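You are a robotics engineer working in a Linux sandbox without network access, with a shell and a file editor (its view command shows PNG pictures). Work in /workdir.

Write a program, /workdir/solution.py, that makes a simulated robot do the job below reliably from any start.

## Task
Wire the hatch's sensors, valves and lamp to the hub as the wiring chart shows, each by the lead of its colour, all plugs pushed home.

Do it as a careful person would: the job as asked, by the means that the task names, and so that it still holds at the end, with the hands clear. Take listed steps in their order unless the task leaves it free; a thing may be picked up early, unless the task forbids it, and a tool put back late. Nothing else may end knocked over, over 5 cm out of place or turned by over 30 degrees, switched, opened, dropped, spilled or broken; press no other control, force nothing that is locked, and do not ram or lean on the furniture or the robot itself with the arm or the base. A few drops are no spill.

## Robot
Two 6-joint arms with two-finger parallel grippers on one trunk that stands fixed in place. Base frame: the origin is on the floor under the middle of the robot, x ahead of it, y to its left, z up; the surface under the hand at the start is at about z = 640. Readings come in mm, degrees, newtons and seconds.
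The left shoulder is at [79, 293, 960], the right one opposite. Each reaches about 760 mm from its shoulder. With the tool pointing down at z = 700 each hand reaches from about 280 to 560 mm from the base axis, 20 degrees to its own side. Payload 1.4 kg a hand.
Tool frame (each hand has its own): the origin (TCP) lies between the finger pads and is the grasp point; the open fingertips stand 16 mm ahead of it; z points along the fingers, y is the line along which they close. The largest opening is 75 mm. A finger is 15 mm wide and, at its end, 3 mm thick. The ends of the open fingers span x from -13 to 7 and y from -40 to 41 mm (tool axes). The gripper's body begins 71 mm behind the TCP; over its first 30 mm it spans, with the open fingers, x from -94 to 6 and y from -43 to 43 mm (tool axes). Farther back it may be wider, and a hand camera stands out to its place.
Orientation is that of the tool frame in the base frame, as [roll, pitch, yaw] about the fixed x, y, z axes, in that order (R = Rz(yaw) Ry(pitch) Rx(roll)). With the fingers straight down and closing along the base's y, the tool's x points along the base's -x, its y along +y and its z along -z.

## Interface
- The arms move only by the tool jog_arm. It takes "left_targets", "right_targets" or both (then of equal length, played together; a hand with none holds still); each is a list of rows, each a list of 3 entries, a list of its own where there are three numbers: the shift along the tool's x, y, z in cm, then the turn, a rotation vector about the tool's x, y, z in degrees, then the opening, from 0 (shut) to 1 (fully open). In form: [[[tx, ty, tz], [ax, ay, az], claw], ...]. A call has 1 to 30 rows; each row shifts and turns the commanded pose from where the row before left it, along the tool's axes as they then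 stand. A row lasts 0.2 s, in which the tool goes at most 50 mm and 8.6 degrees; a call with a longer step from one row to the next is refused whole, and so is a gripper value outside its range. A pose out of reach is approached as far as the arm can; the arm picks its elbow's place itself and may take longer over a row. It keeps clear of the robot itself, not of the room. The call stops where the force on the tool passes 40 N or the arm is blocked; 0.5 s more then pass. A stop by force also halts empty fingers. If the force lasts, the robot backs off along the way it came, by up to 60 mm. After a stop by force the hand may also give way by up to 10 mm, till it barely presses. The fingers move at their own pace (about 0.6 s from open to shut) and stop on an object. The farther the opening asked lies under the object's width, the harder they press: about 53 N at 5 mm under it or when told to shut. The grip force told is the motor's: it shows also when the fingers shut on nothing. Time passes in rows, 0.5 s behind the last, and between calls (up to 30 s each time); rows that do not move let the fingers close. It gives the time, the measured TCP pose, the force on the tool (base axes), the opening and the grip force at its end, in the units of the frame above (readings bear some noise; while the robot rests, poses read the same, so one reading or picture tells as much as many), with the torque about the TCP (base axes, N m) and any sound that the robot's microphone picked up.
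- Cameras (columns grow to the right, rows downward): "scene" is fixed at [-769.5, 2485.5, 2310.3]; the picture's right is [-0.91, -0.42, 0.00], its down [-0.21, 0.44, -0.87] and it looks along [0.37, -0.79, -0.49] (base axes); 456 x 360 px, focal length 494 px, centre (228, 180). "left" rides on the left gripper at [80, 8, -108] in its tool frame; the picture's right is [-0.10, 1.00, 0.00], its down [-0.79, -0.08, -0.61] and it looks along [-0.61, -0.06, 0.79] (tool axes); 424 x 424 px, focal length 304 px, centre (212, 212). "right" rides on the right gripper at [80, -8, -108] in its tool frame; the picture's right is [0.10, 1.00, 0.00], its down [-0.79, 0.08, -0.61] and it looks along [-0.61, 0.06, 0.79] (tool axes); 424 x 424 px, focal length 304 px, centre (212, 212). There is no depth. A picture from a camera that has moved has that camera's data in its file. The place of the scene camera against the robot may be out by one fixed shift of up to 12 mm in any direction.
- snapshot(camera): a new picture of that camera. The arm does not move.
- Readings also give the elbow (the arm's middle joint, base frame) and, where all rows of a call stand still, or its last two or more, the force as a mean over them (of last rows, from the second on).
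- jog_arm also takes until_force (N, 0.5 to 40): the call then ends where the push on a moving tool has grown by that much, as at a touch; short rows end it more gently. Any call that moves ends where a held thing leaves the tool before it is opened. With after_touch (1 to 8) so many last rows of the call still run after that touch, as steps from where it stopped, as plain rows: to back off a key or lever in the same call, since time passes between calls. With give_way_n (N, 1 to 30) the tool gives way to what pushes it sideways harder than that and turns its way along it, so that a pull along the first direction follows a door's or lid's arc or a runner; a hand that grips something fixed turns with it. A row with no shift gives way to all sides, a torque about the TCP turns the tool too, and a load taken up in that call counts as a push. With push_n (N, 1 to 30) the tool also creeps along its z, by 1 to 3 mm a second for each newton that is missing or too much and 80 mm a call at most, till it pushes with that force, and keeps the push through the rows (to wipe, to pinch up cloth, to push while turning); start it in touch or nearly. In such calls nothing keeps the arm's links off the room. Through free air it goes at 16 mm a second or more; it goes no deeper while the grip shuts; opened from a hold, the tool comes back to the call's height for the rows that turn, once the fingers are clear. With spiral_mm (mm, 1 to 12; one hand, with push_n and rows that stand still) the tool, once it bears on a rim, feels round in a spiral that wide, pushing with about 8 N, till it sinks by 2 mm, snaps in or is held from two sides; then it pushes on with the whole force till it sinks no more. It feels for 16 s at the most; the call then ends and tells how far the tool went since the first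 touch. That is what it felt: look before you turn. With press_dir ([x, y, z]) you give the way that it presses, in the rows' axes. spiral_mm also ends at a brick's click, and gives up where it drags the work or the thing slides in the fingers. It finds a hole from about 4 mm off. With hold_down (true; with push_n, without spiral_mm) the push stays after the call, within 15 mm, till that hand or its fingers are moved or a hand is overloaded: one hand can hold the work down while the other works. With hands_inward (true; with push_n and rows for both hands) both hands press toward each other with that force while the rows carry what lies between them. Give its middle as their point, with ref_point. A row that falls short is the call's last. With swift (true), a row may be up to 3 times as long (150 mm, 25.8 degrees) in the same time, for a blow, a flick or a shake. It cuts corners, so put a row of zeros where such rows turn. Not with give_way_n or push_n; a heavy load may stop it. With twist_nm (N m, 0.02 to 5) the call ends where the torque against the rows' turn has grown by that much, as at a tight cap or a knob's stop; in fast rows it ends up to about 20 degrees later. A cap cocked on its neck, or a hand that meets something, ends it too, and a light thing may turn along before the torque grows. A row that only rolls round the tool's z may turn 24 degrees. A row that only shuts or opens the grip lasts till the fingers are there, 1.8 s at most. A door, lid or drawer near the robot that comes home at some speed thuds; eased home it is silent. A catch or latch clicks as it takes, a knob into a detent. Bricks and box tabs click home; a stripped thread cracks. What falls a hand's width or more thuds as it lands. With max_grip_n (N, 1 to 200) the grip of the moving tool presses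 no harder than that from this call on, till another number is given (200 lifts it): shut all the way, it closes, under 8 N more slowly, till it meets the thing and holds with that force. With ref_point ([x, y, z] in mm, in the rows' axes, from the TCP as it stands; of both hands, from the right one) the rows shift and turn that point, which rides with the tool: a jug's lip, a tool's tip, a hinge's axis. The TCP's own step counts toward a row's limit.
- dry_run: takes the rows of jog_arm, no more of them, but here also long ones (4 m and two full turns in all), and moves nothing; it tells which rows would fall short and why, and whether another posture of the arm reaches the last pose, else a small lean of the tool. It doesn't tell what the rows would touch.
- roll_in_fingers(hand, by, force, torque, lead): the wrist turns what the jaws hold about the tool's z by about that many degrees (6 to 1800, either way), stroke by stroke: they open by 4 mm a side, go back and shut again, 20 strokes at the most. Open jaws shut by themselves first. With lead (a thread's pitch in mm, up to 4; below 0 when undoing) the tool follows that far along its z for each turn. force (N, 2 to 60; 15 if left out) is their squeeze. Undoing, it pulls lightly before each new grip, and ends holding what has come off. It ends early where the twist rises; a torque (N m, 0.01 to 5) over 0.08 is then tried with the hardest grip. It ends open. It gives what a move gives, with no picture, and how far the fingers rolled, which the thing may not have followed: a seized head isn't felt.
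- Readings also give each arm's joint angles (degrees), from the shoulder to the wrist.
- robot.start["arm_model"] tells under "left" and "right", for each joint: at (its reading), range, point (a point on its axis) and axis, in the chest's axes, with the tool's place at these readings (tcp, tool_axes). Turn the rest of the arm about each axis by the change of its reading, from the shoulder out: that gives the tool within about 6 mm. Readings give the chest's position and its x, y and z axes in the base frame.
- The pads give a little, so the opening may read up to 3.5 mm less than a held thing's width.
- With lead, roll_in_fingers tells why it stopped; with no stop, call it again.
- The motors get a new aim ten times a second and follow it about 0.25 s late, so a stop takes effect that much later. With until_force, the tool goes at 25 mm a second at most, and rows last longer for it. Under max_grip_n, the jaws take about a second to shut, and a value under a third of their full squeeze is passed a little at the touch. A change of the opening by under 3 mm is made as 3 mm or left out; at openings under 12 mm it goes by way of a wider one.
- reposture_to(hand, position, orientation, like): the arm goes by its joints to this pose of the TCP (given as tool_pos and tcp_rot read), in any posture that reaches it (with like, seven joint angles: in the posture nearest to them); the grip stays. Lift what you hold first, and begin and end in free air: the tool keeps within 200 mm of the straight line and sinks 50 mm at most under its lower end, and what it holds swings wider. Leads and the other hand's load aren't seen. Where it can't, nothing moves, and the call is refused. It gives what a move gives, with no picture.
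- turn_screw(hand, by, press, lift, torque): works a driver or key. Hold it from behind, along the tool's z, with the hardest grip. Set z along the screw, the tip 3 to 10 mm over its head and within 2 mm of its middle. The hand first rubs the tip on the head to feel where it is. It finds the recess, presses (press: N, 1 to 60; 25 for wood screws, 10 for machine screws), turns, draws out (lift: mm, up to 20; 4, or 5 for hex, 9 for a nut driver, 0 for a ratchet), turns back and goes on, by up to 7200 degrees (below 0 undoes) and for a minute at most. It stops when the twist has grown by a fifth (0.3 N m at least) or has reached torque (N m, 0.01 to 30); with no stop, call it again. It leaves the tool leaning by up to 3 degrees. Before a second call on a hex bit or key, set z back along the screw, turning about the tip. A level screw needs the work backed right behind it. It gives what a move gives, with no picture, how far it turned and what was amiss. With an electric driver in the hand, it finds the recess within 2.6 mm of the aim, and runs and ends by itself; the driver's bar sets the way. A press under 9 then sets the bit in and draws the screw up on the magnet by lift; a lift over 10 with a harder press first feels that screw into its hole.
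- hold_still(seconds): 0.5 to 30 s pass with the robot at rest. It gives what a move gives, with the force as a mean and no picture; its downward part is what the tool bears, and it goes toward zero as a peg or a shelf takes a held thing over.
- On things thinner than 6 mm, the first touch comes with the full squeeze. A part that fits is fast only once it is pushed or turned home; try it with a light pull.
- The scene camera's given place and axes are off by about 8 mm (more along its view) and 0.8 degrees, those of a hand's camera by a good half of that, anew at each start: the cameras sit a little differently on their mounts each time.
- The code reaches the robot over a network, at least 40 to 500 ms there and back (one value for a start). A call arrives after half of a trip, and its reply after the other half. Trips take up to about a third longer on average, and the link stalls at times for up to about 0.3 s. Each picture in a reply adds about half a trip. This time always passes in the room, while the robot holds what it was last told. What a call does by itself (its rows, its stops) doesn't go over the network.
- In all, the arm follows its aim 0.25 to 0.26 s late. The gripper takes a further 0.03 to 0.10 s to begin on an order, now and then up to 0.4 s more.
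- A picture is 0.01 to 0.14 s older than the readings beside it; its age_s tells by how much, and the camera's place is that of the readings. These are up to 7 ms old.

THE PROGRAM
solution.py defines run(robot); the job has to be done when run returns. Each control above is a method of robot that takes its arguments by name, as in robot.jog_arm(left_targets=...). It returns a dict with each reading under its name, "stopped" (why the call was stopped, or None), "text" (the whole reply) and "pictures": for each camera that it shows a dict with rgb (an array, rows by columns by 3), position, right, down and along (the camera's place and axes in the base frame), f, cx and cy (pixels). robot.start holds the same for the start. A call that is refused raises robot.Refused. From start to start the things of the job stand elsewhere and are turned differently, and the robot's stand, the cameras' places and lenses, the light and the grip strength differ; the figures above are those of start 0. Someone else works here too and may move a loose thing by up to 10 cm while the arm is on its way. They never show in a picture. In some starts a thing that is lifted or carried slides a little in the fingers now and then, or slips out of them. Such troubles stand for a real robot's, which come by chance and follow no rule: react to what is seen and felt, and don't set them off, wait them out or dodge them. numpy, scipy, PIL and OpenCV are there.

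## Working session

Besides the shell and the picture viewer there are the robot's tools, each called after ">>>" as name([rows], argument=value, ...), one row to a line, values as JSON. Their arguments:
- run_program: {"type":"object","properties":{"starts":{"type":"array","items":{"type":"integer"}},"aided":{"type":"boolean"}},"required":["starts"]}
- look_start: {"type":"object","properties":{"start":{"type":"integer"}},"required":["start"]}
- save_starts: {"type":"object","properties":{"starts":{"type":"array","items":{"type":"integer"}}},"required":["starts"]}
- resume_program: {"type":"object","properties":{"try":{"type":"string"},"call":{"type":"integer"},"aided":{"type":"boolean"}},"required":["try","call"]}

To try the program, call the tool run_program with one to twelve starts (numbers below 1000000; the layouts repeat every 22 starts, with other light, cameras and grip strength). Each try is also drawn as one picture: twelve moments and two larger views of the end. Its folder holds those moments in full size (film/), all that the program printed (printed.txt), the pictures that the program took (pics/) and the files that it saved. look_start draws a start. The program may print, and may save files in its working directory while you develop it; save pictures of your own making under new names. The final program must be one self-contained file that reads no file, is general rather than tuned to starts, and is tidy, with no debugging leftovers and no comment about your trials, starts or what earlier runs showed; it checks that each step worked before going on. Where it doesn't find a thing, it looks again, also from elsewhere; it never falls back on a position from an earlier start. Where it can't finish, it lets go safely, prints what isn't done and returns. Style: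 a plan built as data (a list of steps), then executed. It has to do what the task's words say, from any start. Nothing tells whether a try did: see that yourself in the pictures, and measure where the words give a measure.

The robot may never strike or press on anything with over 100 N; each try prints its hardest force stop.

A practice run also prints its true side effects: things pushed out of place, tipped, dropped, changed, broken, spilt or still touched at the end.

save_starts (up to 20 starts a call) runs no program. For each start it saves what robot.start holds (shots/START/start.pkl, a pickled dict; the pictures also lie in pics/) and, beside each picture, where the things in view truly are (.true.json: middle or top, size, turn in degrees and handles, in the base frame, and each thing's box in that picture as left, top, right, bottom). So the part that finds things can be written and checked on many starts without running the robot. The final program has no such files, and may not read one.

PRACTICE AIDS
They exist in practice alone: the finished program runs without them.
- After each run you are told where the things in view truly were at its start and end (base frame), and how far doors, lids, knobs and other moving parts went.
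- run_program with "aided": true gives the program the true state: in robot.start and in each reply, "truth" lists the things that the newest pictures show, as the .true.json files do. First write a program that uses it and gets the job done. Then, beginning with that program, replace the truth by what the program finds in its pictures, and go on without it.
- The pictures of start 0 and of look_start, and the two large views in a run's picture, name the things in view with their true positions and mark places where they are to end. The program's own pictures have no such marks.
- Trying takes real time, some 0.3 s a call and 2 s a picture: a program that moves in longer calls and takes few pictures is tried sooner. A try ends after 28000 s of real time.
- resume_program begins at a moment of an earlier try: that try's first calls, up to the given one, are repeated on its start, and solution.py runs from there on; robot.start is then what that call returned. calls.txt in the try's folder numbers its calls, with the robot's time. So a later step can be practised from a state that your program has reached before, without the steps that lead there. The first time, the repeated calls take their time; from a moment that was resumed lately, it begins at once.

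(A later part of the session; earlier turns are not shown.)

View /workdir/runs/002_start1/film.png

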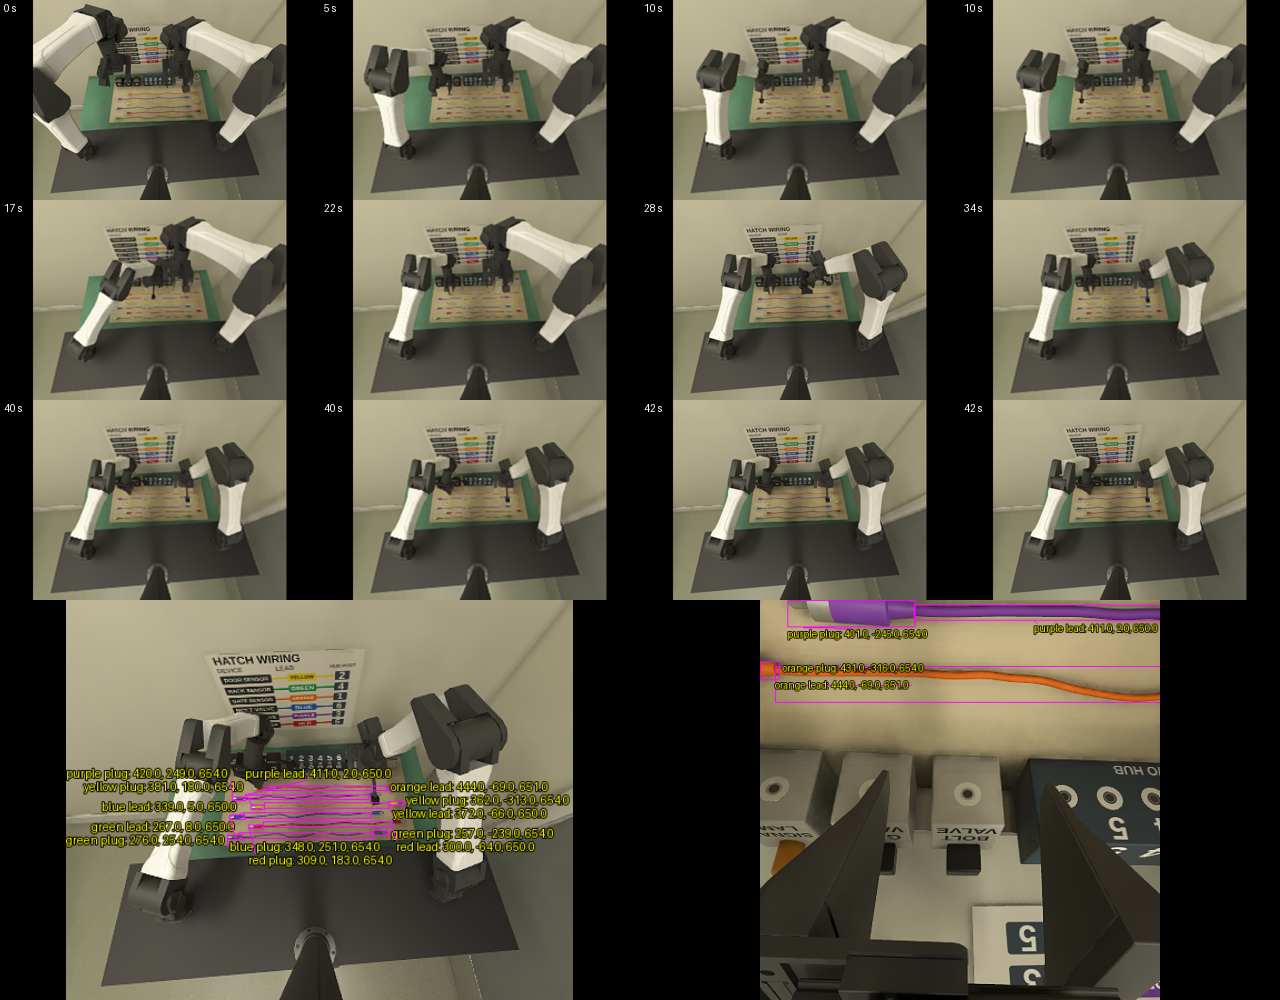

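```bash
cd /workdir && cat > dev/mont.py <<'E'
import sys,cv2,numpy as np,glob,os
def mont(files,out,cols=3,scale=1.0,flip=True):
    ims=[]
    for f in files:
        a=cv2.imread(f)
        if flip and 'scene' not in f and '/pics/' in f: a=a[::-1,::-1].copy()
        b=np.zeros((424,424,3),np.uint8)
        if a.shape[:2]!=(424,424):
            k=424/max(a.shape[:2]); a=cv2.resize(a,None,fx=k,fy=k,interpolation=cv2.INTER_AREA)
        b[:a.shape[0],:a.shape[1]]=a[:424,:424]
        b=cv2.resize(b,None,fx=scale,fy=scale,interpolation=cv2.INTER_CUBIC if scale>1 else cv2.INTER_AREA)
        cv2.putText(b,os.path.basename(f)[:-4],(3,12),0,0.45,(0,255,255),1)
        ims.append(b)
    while len(ims)%cols: ims.append(ims[0]*0)
    cv2.imwrite(out,np.vstack([np.hstack(ims[i:i+cols]) for i in range(0,len(ims),cols)]))
if __name__=='__main__':
    mont(sys.argv[3:],'/workdir/dev/v.png',int(sys.argv[1]),float(sys.argv[2]))
E
python3 - <<'E'
import pickle
L=pickle.load(open('/workdir/runs/002_start1/log.pkl','rb'))
base=set(L[0])
for i,r in enumerate(L):
    if 'taken' in r: continue
    print(i+1,{k:r[k] for k in r if k not in base})
print(L[1]['taken'],{k:v for k,v in L[1]['pictures']['left'].items() if k!='rgb'})
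E
cd runs/002_start1/pics; python3 /workdir/dev/mont.py 3 1.3 008_left.png 010_left.png 013_left.png 015_left.png 018_left.png 020_left.png 025_right.png 031_right.png 033_left.png
```

```text
1 {}
3 {'left_mean force': [-2.65, 0.37, 1.34], 'right_mean force': [0.02, 0.25, -0.17]}
4 {'left_mean force': [-2.45, 0.6, 1.32], 'right_mean force': [0.01, -0.32, 0.11]}
5 {'left_mean force': [-2.31, 0.42, 0.74], 'right_mean force': [0.3, 0.29, 0.37]}
6 {}
8 {}
10 {'left_mean force': [-0.99, 0.34, 1.9], 'right_mean force': [-0.13, 0.06, 0.21]}
12 {}
14 {}
16 {'left hand out of reach, approached as far as the arm can': 'row 4 (row 4: the arm would meet the other arm; short by 26.0 mm and 2.0 degrees)'}
18 {}
20 {"right joints allow a turn about the tool's z of": [180.0, -60.0]}
23 {"right joints allow a turn about the tool's z of": [100.0, -140.0]}
25 {"right joints allow a turn about the tool's z of": [100.0, -140.0]}
27 {}
29 {}
 {'position': array([297.4, 177.8, 908.9]), 'right': array([0.0926, 0.9957, 0.0057]), 'down': array([ 0.7869, -0.0766,  0.6122]), 'along': array([ 0.61  , -0.0522, -0.7907]), 'f': 303.5, 'cx': 212.0, 'cy': 212.0, 'age_s': 0.033}
```

View /workdir/dev/v.png

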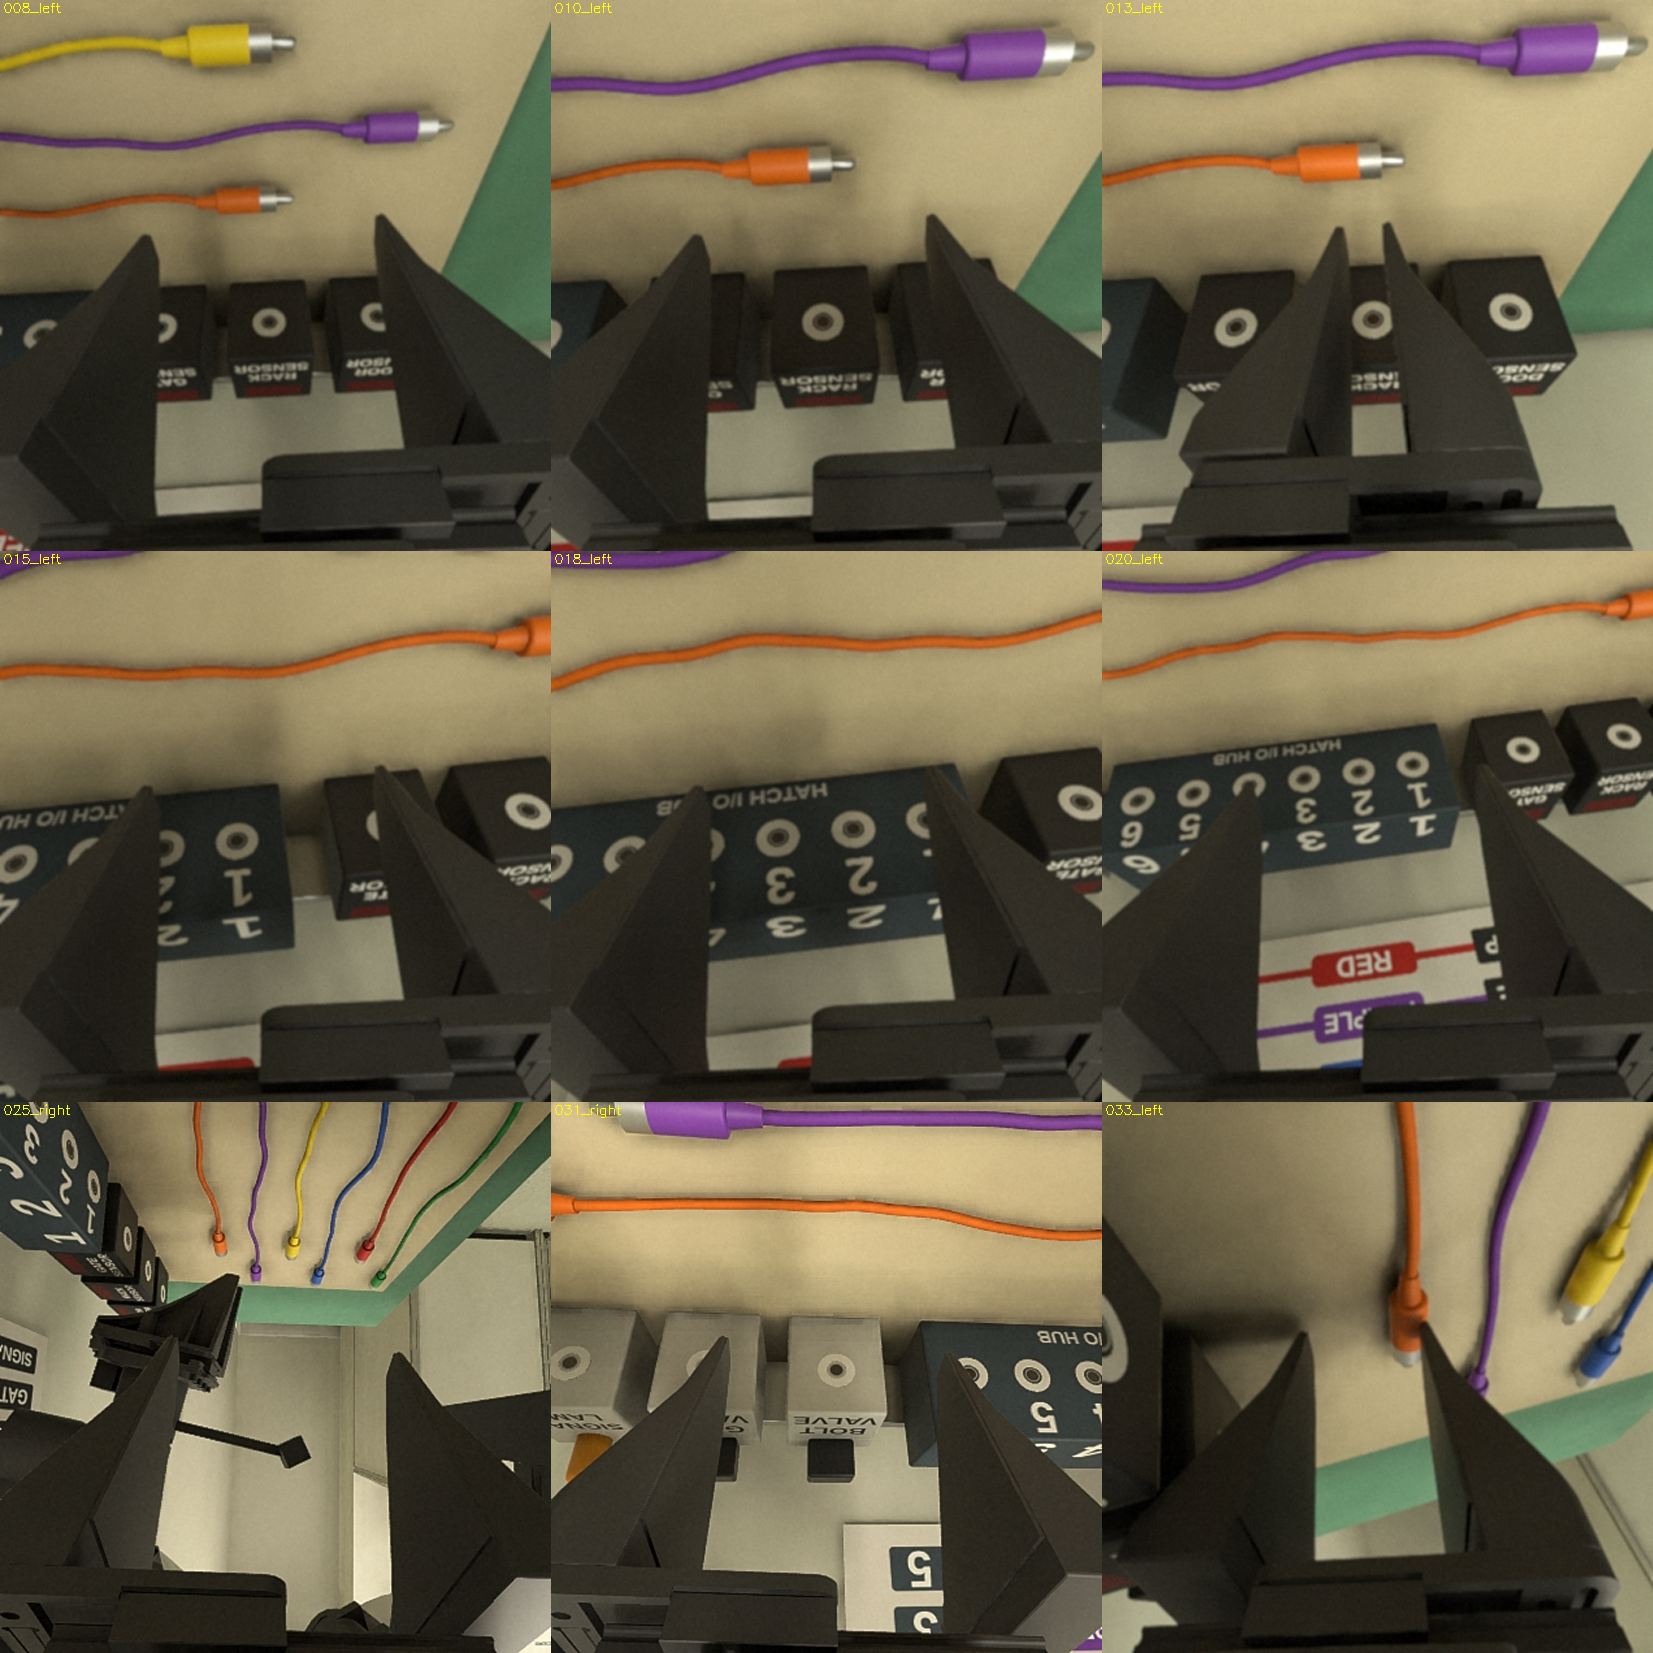

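```bash
cd /workdir && sed -i "s|'/pics/' in f|'/pics/' in os.path.abspath(f)|" dev/mont.py && cat > dev/geo0.py <<'E'
import pickle, json, numpy as np, cv2
from scipy.spatial.transform import Rotation as Rot
from scipy.optimize import least_squares
np.set_printoptions(precision=2,suppress=True,linewidth=200)
LX=dict(green=-144,red=-108,blue=-72,yellow=-36,purple=0,orange=36)
LY=dict(green=35,red=-35,blue=35,yellow=-35,purple=35,orange=-35)
def plate_pose(things):
    P=[t for t in things if t['name'].endswith('plug')]
    ym=np.mean([t['centre'][1] for t in things if t['name'].endswith('lead')])
    A=[];B=[]
    for t in P:
        c=t['name'].split()[0]; s=1 if t['centre'][1]>ym else -1
        A.append([LX[c],LY[c]+s*246.8]);B.append(t['centre'][:2])
    A=np.array(A);B=np.array(B)
    def f(x):
        c,s=np.cos(x[2]),np.sin(x[2]); return (A@np.array([[c,s],[-s,c]])+x[:2]-B).ravel()
    r=least_squares(f,[400,0,0]); T=np.eye(4); T[:3,:3]=Rot.from_euler('z',r.x[2]).as_matrix(); T[:3,3]=[r.x[0],r.x[1],648]
    return T,np.abs(r.fun).max()
def camT(c):
    T=np.eye(4); u,_,v=np.linalg.svd(np.array([c['right'],c['down'],c['along']]).T); T[:3,:3]=u@v; T[:3,3]=c['position']; return T
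def proj(T,P,f=303.5):
    q=(np.asarray(P,float)-T[:3,3])@T[:3,:3]; return q[...,:2]/q[...,2:]*f+212
def pert(T,x):
    D=np.eye(4); D[:3,:3]=Rot.from_rotvec(x[3:6],degrees=True).as_matrix()@T[:3,:3]; D[:3,3]=T[:3,3]+x[:3]; return D
if __name__=='__main__':
  out={}
  for s in range(20):
    d=pickle.load(open(f'shots/{s}/start.pkl','rb'))
    for h in('left','right'):
        th=json.load(open(f'shots/{s}/pics/000_{h}.true.json'))['things']
        Tp,e=plate_pose(th)
        P=[t for t in th if t['name'].endswith('plug') and 'box' in t and min(t['box'])>0 and max(t['box'])<424]
        X=np.array([t['centre'] for t in P]); U=np.array([[(t['box'][0]+t['box'][2])/2,(t['box'][1]+t['box'][3])/2] for t in P])
        T=camT(d['pictures'][h])
        r=least_squares(lambda x:np.r_[(proj(pert(T,x),X)-U).ravel(),x[:3]/8,x[3:]/4],np.zeros(6))
        print(s,h,Tp[:2,3],'%.1f'%np.degrees(np.arctan2(Tp[1,0],Tp[0,0])),'%.1f'%e,len(P),r.x,'%.1f'%np.abs(r.fun[:-6]).max(),(proj(T,X)-U).mean(0))
        out[s,h]=np.linalg.inv(Tp)@pert(T,r.x)
  pickle.dump(out,open('dev/cam0.pkl','wb'))
E
python3 dev/geo0.py
```

```text
0 left [420.02 -35.98] -0.2 0.5 5 [ 3.15 -1.44 -7.03 -1.65 -0.45  5.42] 0.4 [-2.27  2.77]
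0 right [420.02 -35.98] -0.2 0.5 4 [ 0.89  0.92 -2.36  0.4  -1.57  0.42] 0.5 [ 4.68 10.73]
1 left [409.   -33.06] -2.2 0.5 5 [ 3.33  3.25 -9.46  4.36  4.62  1.35] 0.7 [ 27.82 -32.05]
1 right [409.   -33.06] -2.2 0.5 5 [ 2.44  0.69 -7.3   0.84  0.2  -3.18] 0.4 [-1.31 -4.88]
2 left [ 407.48 -165.57] 0.7 0.4 4 [-2.46  1.76  4.04  1.79 -0.67 -2.01] 0.4 [7.39 2.64]
2 right [ 407.48 -165.57] 0.7 0.4 4 [-2.26  1.19  3.56 -2.1   1.24 -0.1 ] 0.4 [-12.63  -8.56]
3 left [ 413.18 -197.41] -3.5 0.7 6 [ 3.35  2.13 -3.09  4.25  2.   -1.41] 0.4 [ 19.24 -11.08]
3 right [ 413.18 -197.41] -3.5 0.7 6 [-1.32 -1.09  3.78 -0.48  3.25  2.23] 0.3 [  2.47 -19.58]
4 left [ 370.45 -128.15] -3.1 0.6 4 [-3.24  1.63  5.79  3.04  1.13 -0.57] 0.3 [16.27 -9.57]
4 right [ 370.45 -128.15] -3.1 0.6 2 [ 0.62 -2.79 -1.95 -1.78  0.58  2.66] 0.3 [-8.91  1.91]
5 left [ 449.98 -185.52] -1.6 0.2 5 [-1.54 -0.53  1.68 -0.66 -1.2  -0.34] 0.2 [-3.95  6.78]
5 right [ 449.98 -185.52] -1.6 0.2 8 [ 1.83  1.92 -2.93  1.01 -1.63 -1.73] 0.3 [ 1.98 10.05]
6 left [452.25  91.8 ] -0.4 0.6 5 [ 1.57  1.69 -2.15  1.27  1.45  0.47] 0.4 [ 8.47 -8.73]
6 right [452.25  91.8 ] -0.4 0.6 6 [  2.49 -19.42  -9.76  -0.44   1.56   1.19] 8.2 [-10.97 -11.07]
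7 left [430.92  49.47] 3.7 0.5 5 [ 3.12  0.2  -4.51 -0.37  0.85 -0.75] 0.4 [-4.02 -2.93]
7 right [430.92  49.47] 3.7 0.5 5 [ 2.85 -1.68 -2.61  0.53 -0.6   0.25] 0.3 [2.9  5.43]
8 left [400.49 -15.79] -0.1 0.5 4 [ 4.5   0.61 -8.06 -1.95 -1.53  1.03] 0.4 [-9.65  9.65]
8 right [400.49 -15.79] -0.1 0.5 4 [-2.38  0.11  0.72 -0.54  0.12 -3.07] 0.3 [-11.12  -9.11]
9 left [432.42 117.59] 3.6 0.4 5 [-0.37  0.27  0.43 -0.25 -1.08  0.17] 0.4 [-0.62  6.45]
9 right [432.42 117.59] 3.6 0.4 7 [-6.85  5.9   0.82  2.42 -1.19  0.63] 0.7 [19.47  4.37]
10 left [445.48 -18.57] 0.7 0.4 5 [-1.32  0.18  0.47  0.73  0.88  1.62] 0.3 [ 7.37 -7.59]
10 right [445.48 -18.57] 0.7 0.4 6 [ 2.16  1.21 -3.37 -0.24 -0.58  0.74] 0.3 [1.48 4.34]
11 left [447.23  34.  ] -0.5 0.5 8 [-3.04 -6.97 -8.15 -3.44 -4.5   0.01] 0.8 [-23.9   25.45]
11 right [447.23  34.  ] -0.5 0.5 6 [-8.38  6.27  9.13  0.3  -1.04 -2.99] 0.6 [-2.39  0.54]
12 left [ 451.72 -104.88] -0.6 0.5 4 [-1.98  0.21  2.14  2.21  1.54 -0.84] 0.4 [  9.03 -10.69]
12 right [ 451.72 -104.88] -0.6 0.5 5 [-0.01  2.84 -2.31  1.97 -1.65 -1.07] 0.5 [11.81  7.41]
13 left [355.48  19.96] -1.5 0.5 5 [-2.48 -2.77  6.83  0.21  1.32  2.69] 0.7 [  4.69 -14.1 ]
13 right [355.48  19.96] -1.5 0.5 4 [ 0.71 -1.26 -2.29 -0.6   0.01  0.89] 0.2 [-3.07  1.25]
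14 left [ 369.69 -140.59] -4.3 0.5 5 [ 0.48  2.37  1.67  4.15  1.47 -1.52] 0.7 [ 23.02 -10.4 ]
14 right [ 369.69 -140.59] -4.3 0.5 5 [ 3.66 -1.62 -5.05  1.94 -0.07 -0.65] 0.8 [10.45  2.59]
15 left [ 398.   -110.96] -0.0 0.2 6 [ 5.31  1.9  -5.26  0.4  -0.42  0.68] 0.5 [4.27 4.22]
15 right [ 398.   -110.96] -0.0 0.2 4 [ 1.13 -1.18 -1.07 -0.4  -0.61 -1.09] 0.2 [-4.93  2.27]
16 left [367.86 -62.17] -4.1 0.6 6 [ 3.59  1.73 -5.4   1.16 -0.42  1.64] 0.6 [10.08  0.81]
16 right [367.86 -62.17] -4.1 0.6 3 [-0.03  1.36  3.36  0.18 -0.21  2.75] 0.6 [5.54 6.65]
17 left [348.48  85.76] -0.7 0.6 4 [ 0.83  1.41 -4.07  3.43  1.03 -4.45] 0.3 [13.91 -7.63]
17 right [348.48  85.76] -0.7 0.6 6 [-3.48 -1.15  6.86 -1.98  0.8   1.01] 0.4 [-12.62  -6.22]
18 left [456.71 -29.54] 1.9 0.4 4 [ 0.32  0.58 -0.41  0.4  -0.84  0.92] 0.3 [4.76 4.32]
18 right [456.71 -29.54] 1.9 0.4 5 [-2.88 -0.29  5.01 -0.88  2.28  0.77] 0.5 [ -5.62 -14.  ]
19 left [410.51 177.  ] 0.9 0.4 5 [-1.66 -0.33  2.93  2.66 -2.39 -0.4 ] 0.4 [15.14 14.71]
19 right [410.51 177.  ] 0.9 0.4 5 [ 6.91 -2.72 -8.42 -2.39 -2.03  0.32] 0.4 [-13.91  13.86]
```

```bash
cd /workdir && cat > dev/geo1.py <<'E'
import sys; sys.path.insert(0,'dev')
from geo0 import *
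C=pickle.load(open('dev/cam0.pkl','rb'))
ims={k:pickle.load(open(f'shots/{k[0]}/start.pkl','rb'))['pictures'][k[1]]['rgb'] for k in C}
def rect(k,P):
    u=proj(C[k],P).astype(np.float32)-0.5
    a=cv2.remap(ims[k].astype(np.float32),u[...,0],u[...,1],cv2.INTER_LINEAR,borderValue=(np.nan,)*3); return a
Y,Z=np.meshgrid(np.arange(340,-340,-0.5),np.arange(90,-20,-0.5))
out=[]
import warnings; warnings.simplefilter('ignore')
for X in (90,100,110):
    P=np.dstack([Y*0+X,Y,Z]); m=np.nanmedian([rect(k,P) for k in C],0); m=np.nan_to_num(m).astype(np.uint8).copy()
    for z in (0,): cv2.line(m,(0,int((90-z)*2)),(1360,int((90-z)*2)),(255,0,0),1)
    out.append(m)
cv2.imwrite('dev/v.png',np.vstack(out)[:,:,::-1])
E
python3 dev/geo1.py
```

```text
(no output)
```

View /workdir/dev/v.png

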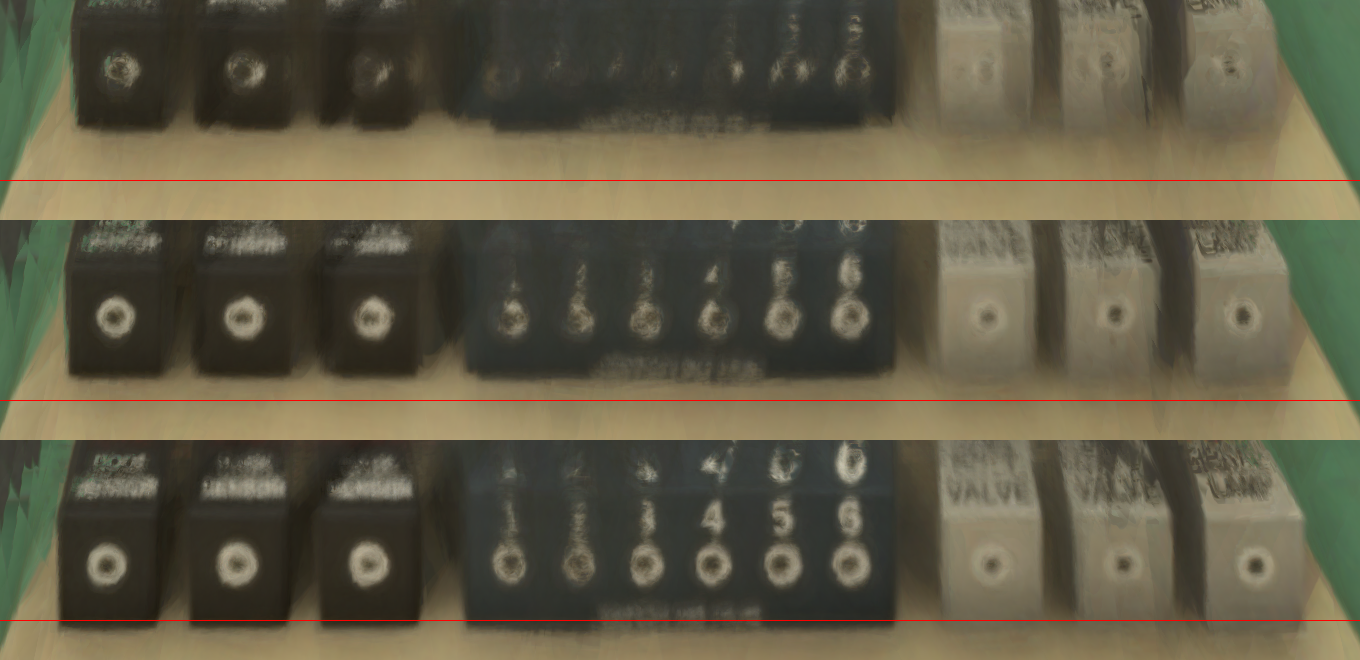

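```bash
cd /workdir && cat > solution.py <<'E'
import numpy as np, pickle, os, time
from scipy.spatial.transform import Rotation as Rot
from scipy.optimize import least_squares
np.set_printoptions(precision=1,suppress=True,linewidth=200)
DOWN=np.diag([-1.,1,-1])
LX=dict(green=-144,red=-108,blue=-72,yellow=-36,purple=0,orange=36)
LY=dict(green=35,red=-35,blue=35,yellow=-35,purple=35,orange=-35)
def plate_pose(things):
    P=[t for t in things if t['name'].endswith('plug')]
    ym=np.mean([t['centre'][1] for t in things if t['name'].endswith('lead')])
    A=[];B=[]
    for t in P:
        c=t['name'].split()[0]; s=1 if t['centre'][1]>ym else -1
        A.append([LX[c],LY[c]+s*246.8]);B.append(t['centre'][:2])
    A=np.array(A);B=np.array(B)
    def f(x):
        c,s=np.cos(x[2]),np.sin(x[2]); return (A@np.array([[c,s],[-s,c]])+x[:2]-B).ravel()
    r=least_squares(f,[400,0,0]); T=np.eye(4); T[:3,:3]=Rot.from_euler('z',r.x[2]).as_matrix(); T[:3,3]=[r.x[0],r.x[1],648]
    return T
def ori(yaw,tilt):
    return Rot.from_euler('z',yaw,degrees=True).as_matrix()@Rot.from_euler('y',-tilt,degrees=True).as_matrix()@DOWN
LOG=[]
H=('left','right')
def run(robot):
    t00=time.time(); print('T0',t00, os.path.exists('/workdir/dev'))
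    Tp=plate_pose(robot.start['truth'])
    cmd={h:[np.array(robot.start[h+'_tool_pos']),Rot.from_euler('xyz',robot.start[h+'_tcp_rot'],degrees=True).as_matrix()] for h in H}
    def move(T,g=1.0,idle=2):
        n=1;W={}
        for h,(p,yaw,tilt) in T.items():
            p=Tp[:3,:3]@np.array(p,float)+Tp[:3,3]; R=Tp[:3,:3]@ori(yaw,tilt); p0,R0=cmd[h]
            rv=Rot.from_matrix(R0.T@R).as_rotvec(degrees=True); W[h]=p,R,rv
            n=int(max(n,np.ceil(np.linalg.norm(p-p0)/40),np.ceil(np.linalg.norm(rv)/8)))
        A={}
        for h,(p,R,rv) in W.items():
            rows=[];p0,Rc=cmd[h]
            for i in range(n):
                rows.append([list(Rc.T@(p-p0)/n/10),list(rv/n),g]); Rc=Rc@Rot.from_rotvec(rv/n,degrees=True).as_matrix()
            A[h+'_targets']=rows+[[[0,0,0],[0,0,0],g]]*idle
        if n>1:
            t=time.time();d=robot.dry_run(**A)
            if 'short' in d['text']: print('SKIP',T,d['text']); return None
            print('dry',time.time()-t,d['text'])
        t=time.time()
        r=robot.jog_arm(**A)
        for h,(p,R,rv) in W.items():
            cmd[h]=[p,R]
            Rm=Rot.from_euler('xyz',r[h+'_tcp_rot'],degrees=True).as_matrix()
            print(h,n,'t',r['time_s'],'real %.1f'%(time.time()-t),p,'err',np.array(r[h+'_tool_pos'])-p,Rot.from_matrix(Rm@R.T).as_rotvec(degrees=True),r[h+'_ft_force'],r['stopped'],r[h+'_joint angles'])
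            if np.linalg.norm(np.array(r[h+'_tool_pos'])-p)>20: cmd[h]=[np.array(r[h+'_tool_pos']),Rm]
        r['cmd']={h:list(cmd[h]) for h in H}
        LOG.append(r)
        return r
    def snap(*cs):
        for c in cs: LOG.append(robot.snapshot(camera=c))
    def both(p,yaw,tilt,**k):
        return move({'left':(p,yaw,tilt),'right':([p[0],-p[1],p[2]],-yaw,tilt)},**k)
    LOG.append(robot.start)
    for p,yaw,tilt in [([-40,170,200],0,0),([-40,170,120],-25,20),([0,150,100],-30,30),([20,220,80],0,30),([50,280,60],0,30),([0,240,90],-40,15),([0,200,90],35,20),([20,200,60],80,25),([-120,250,70],80,25),([-120,220,100],10,25),([60,160,50],0,30)]:
        if both(p,yaw,tilt): snap(*H)
    for g in (0.17,0.5):
        both([0,160,120],0,0,g=g); snap(*H)
    p=np.array([60.,220,45])
    both(p,0,30); snap(*H)
    for ax in (1,2,0):
        for d in (2,2,2,-2,-2,-2,-2):
            p[ax]+=d; both(p,0,30)
            if ax<2: snap('left')
    pickle.dump((Tp,LOG),open('log.pkl','wb'))
    print('T1',time.time())
E
```

```text
(no output)
```

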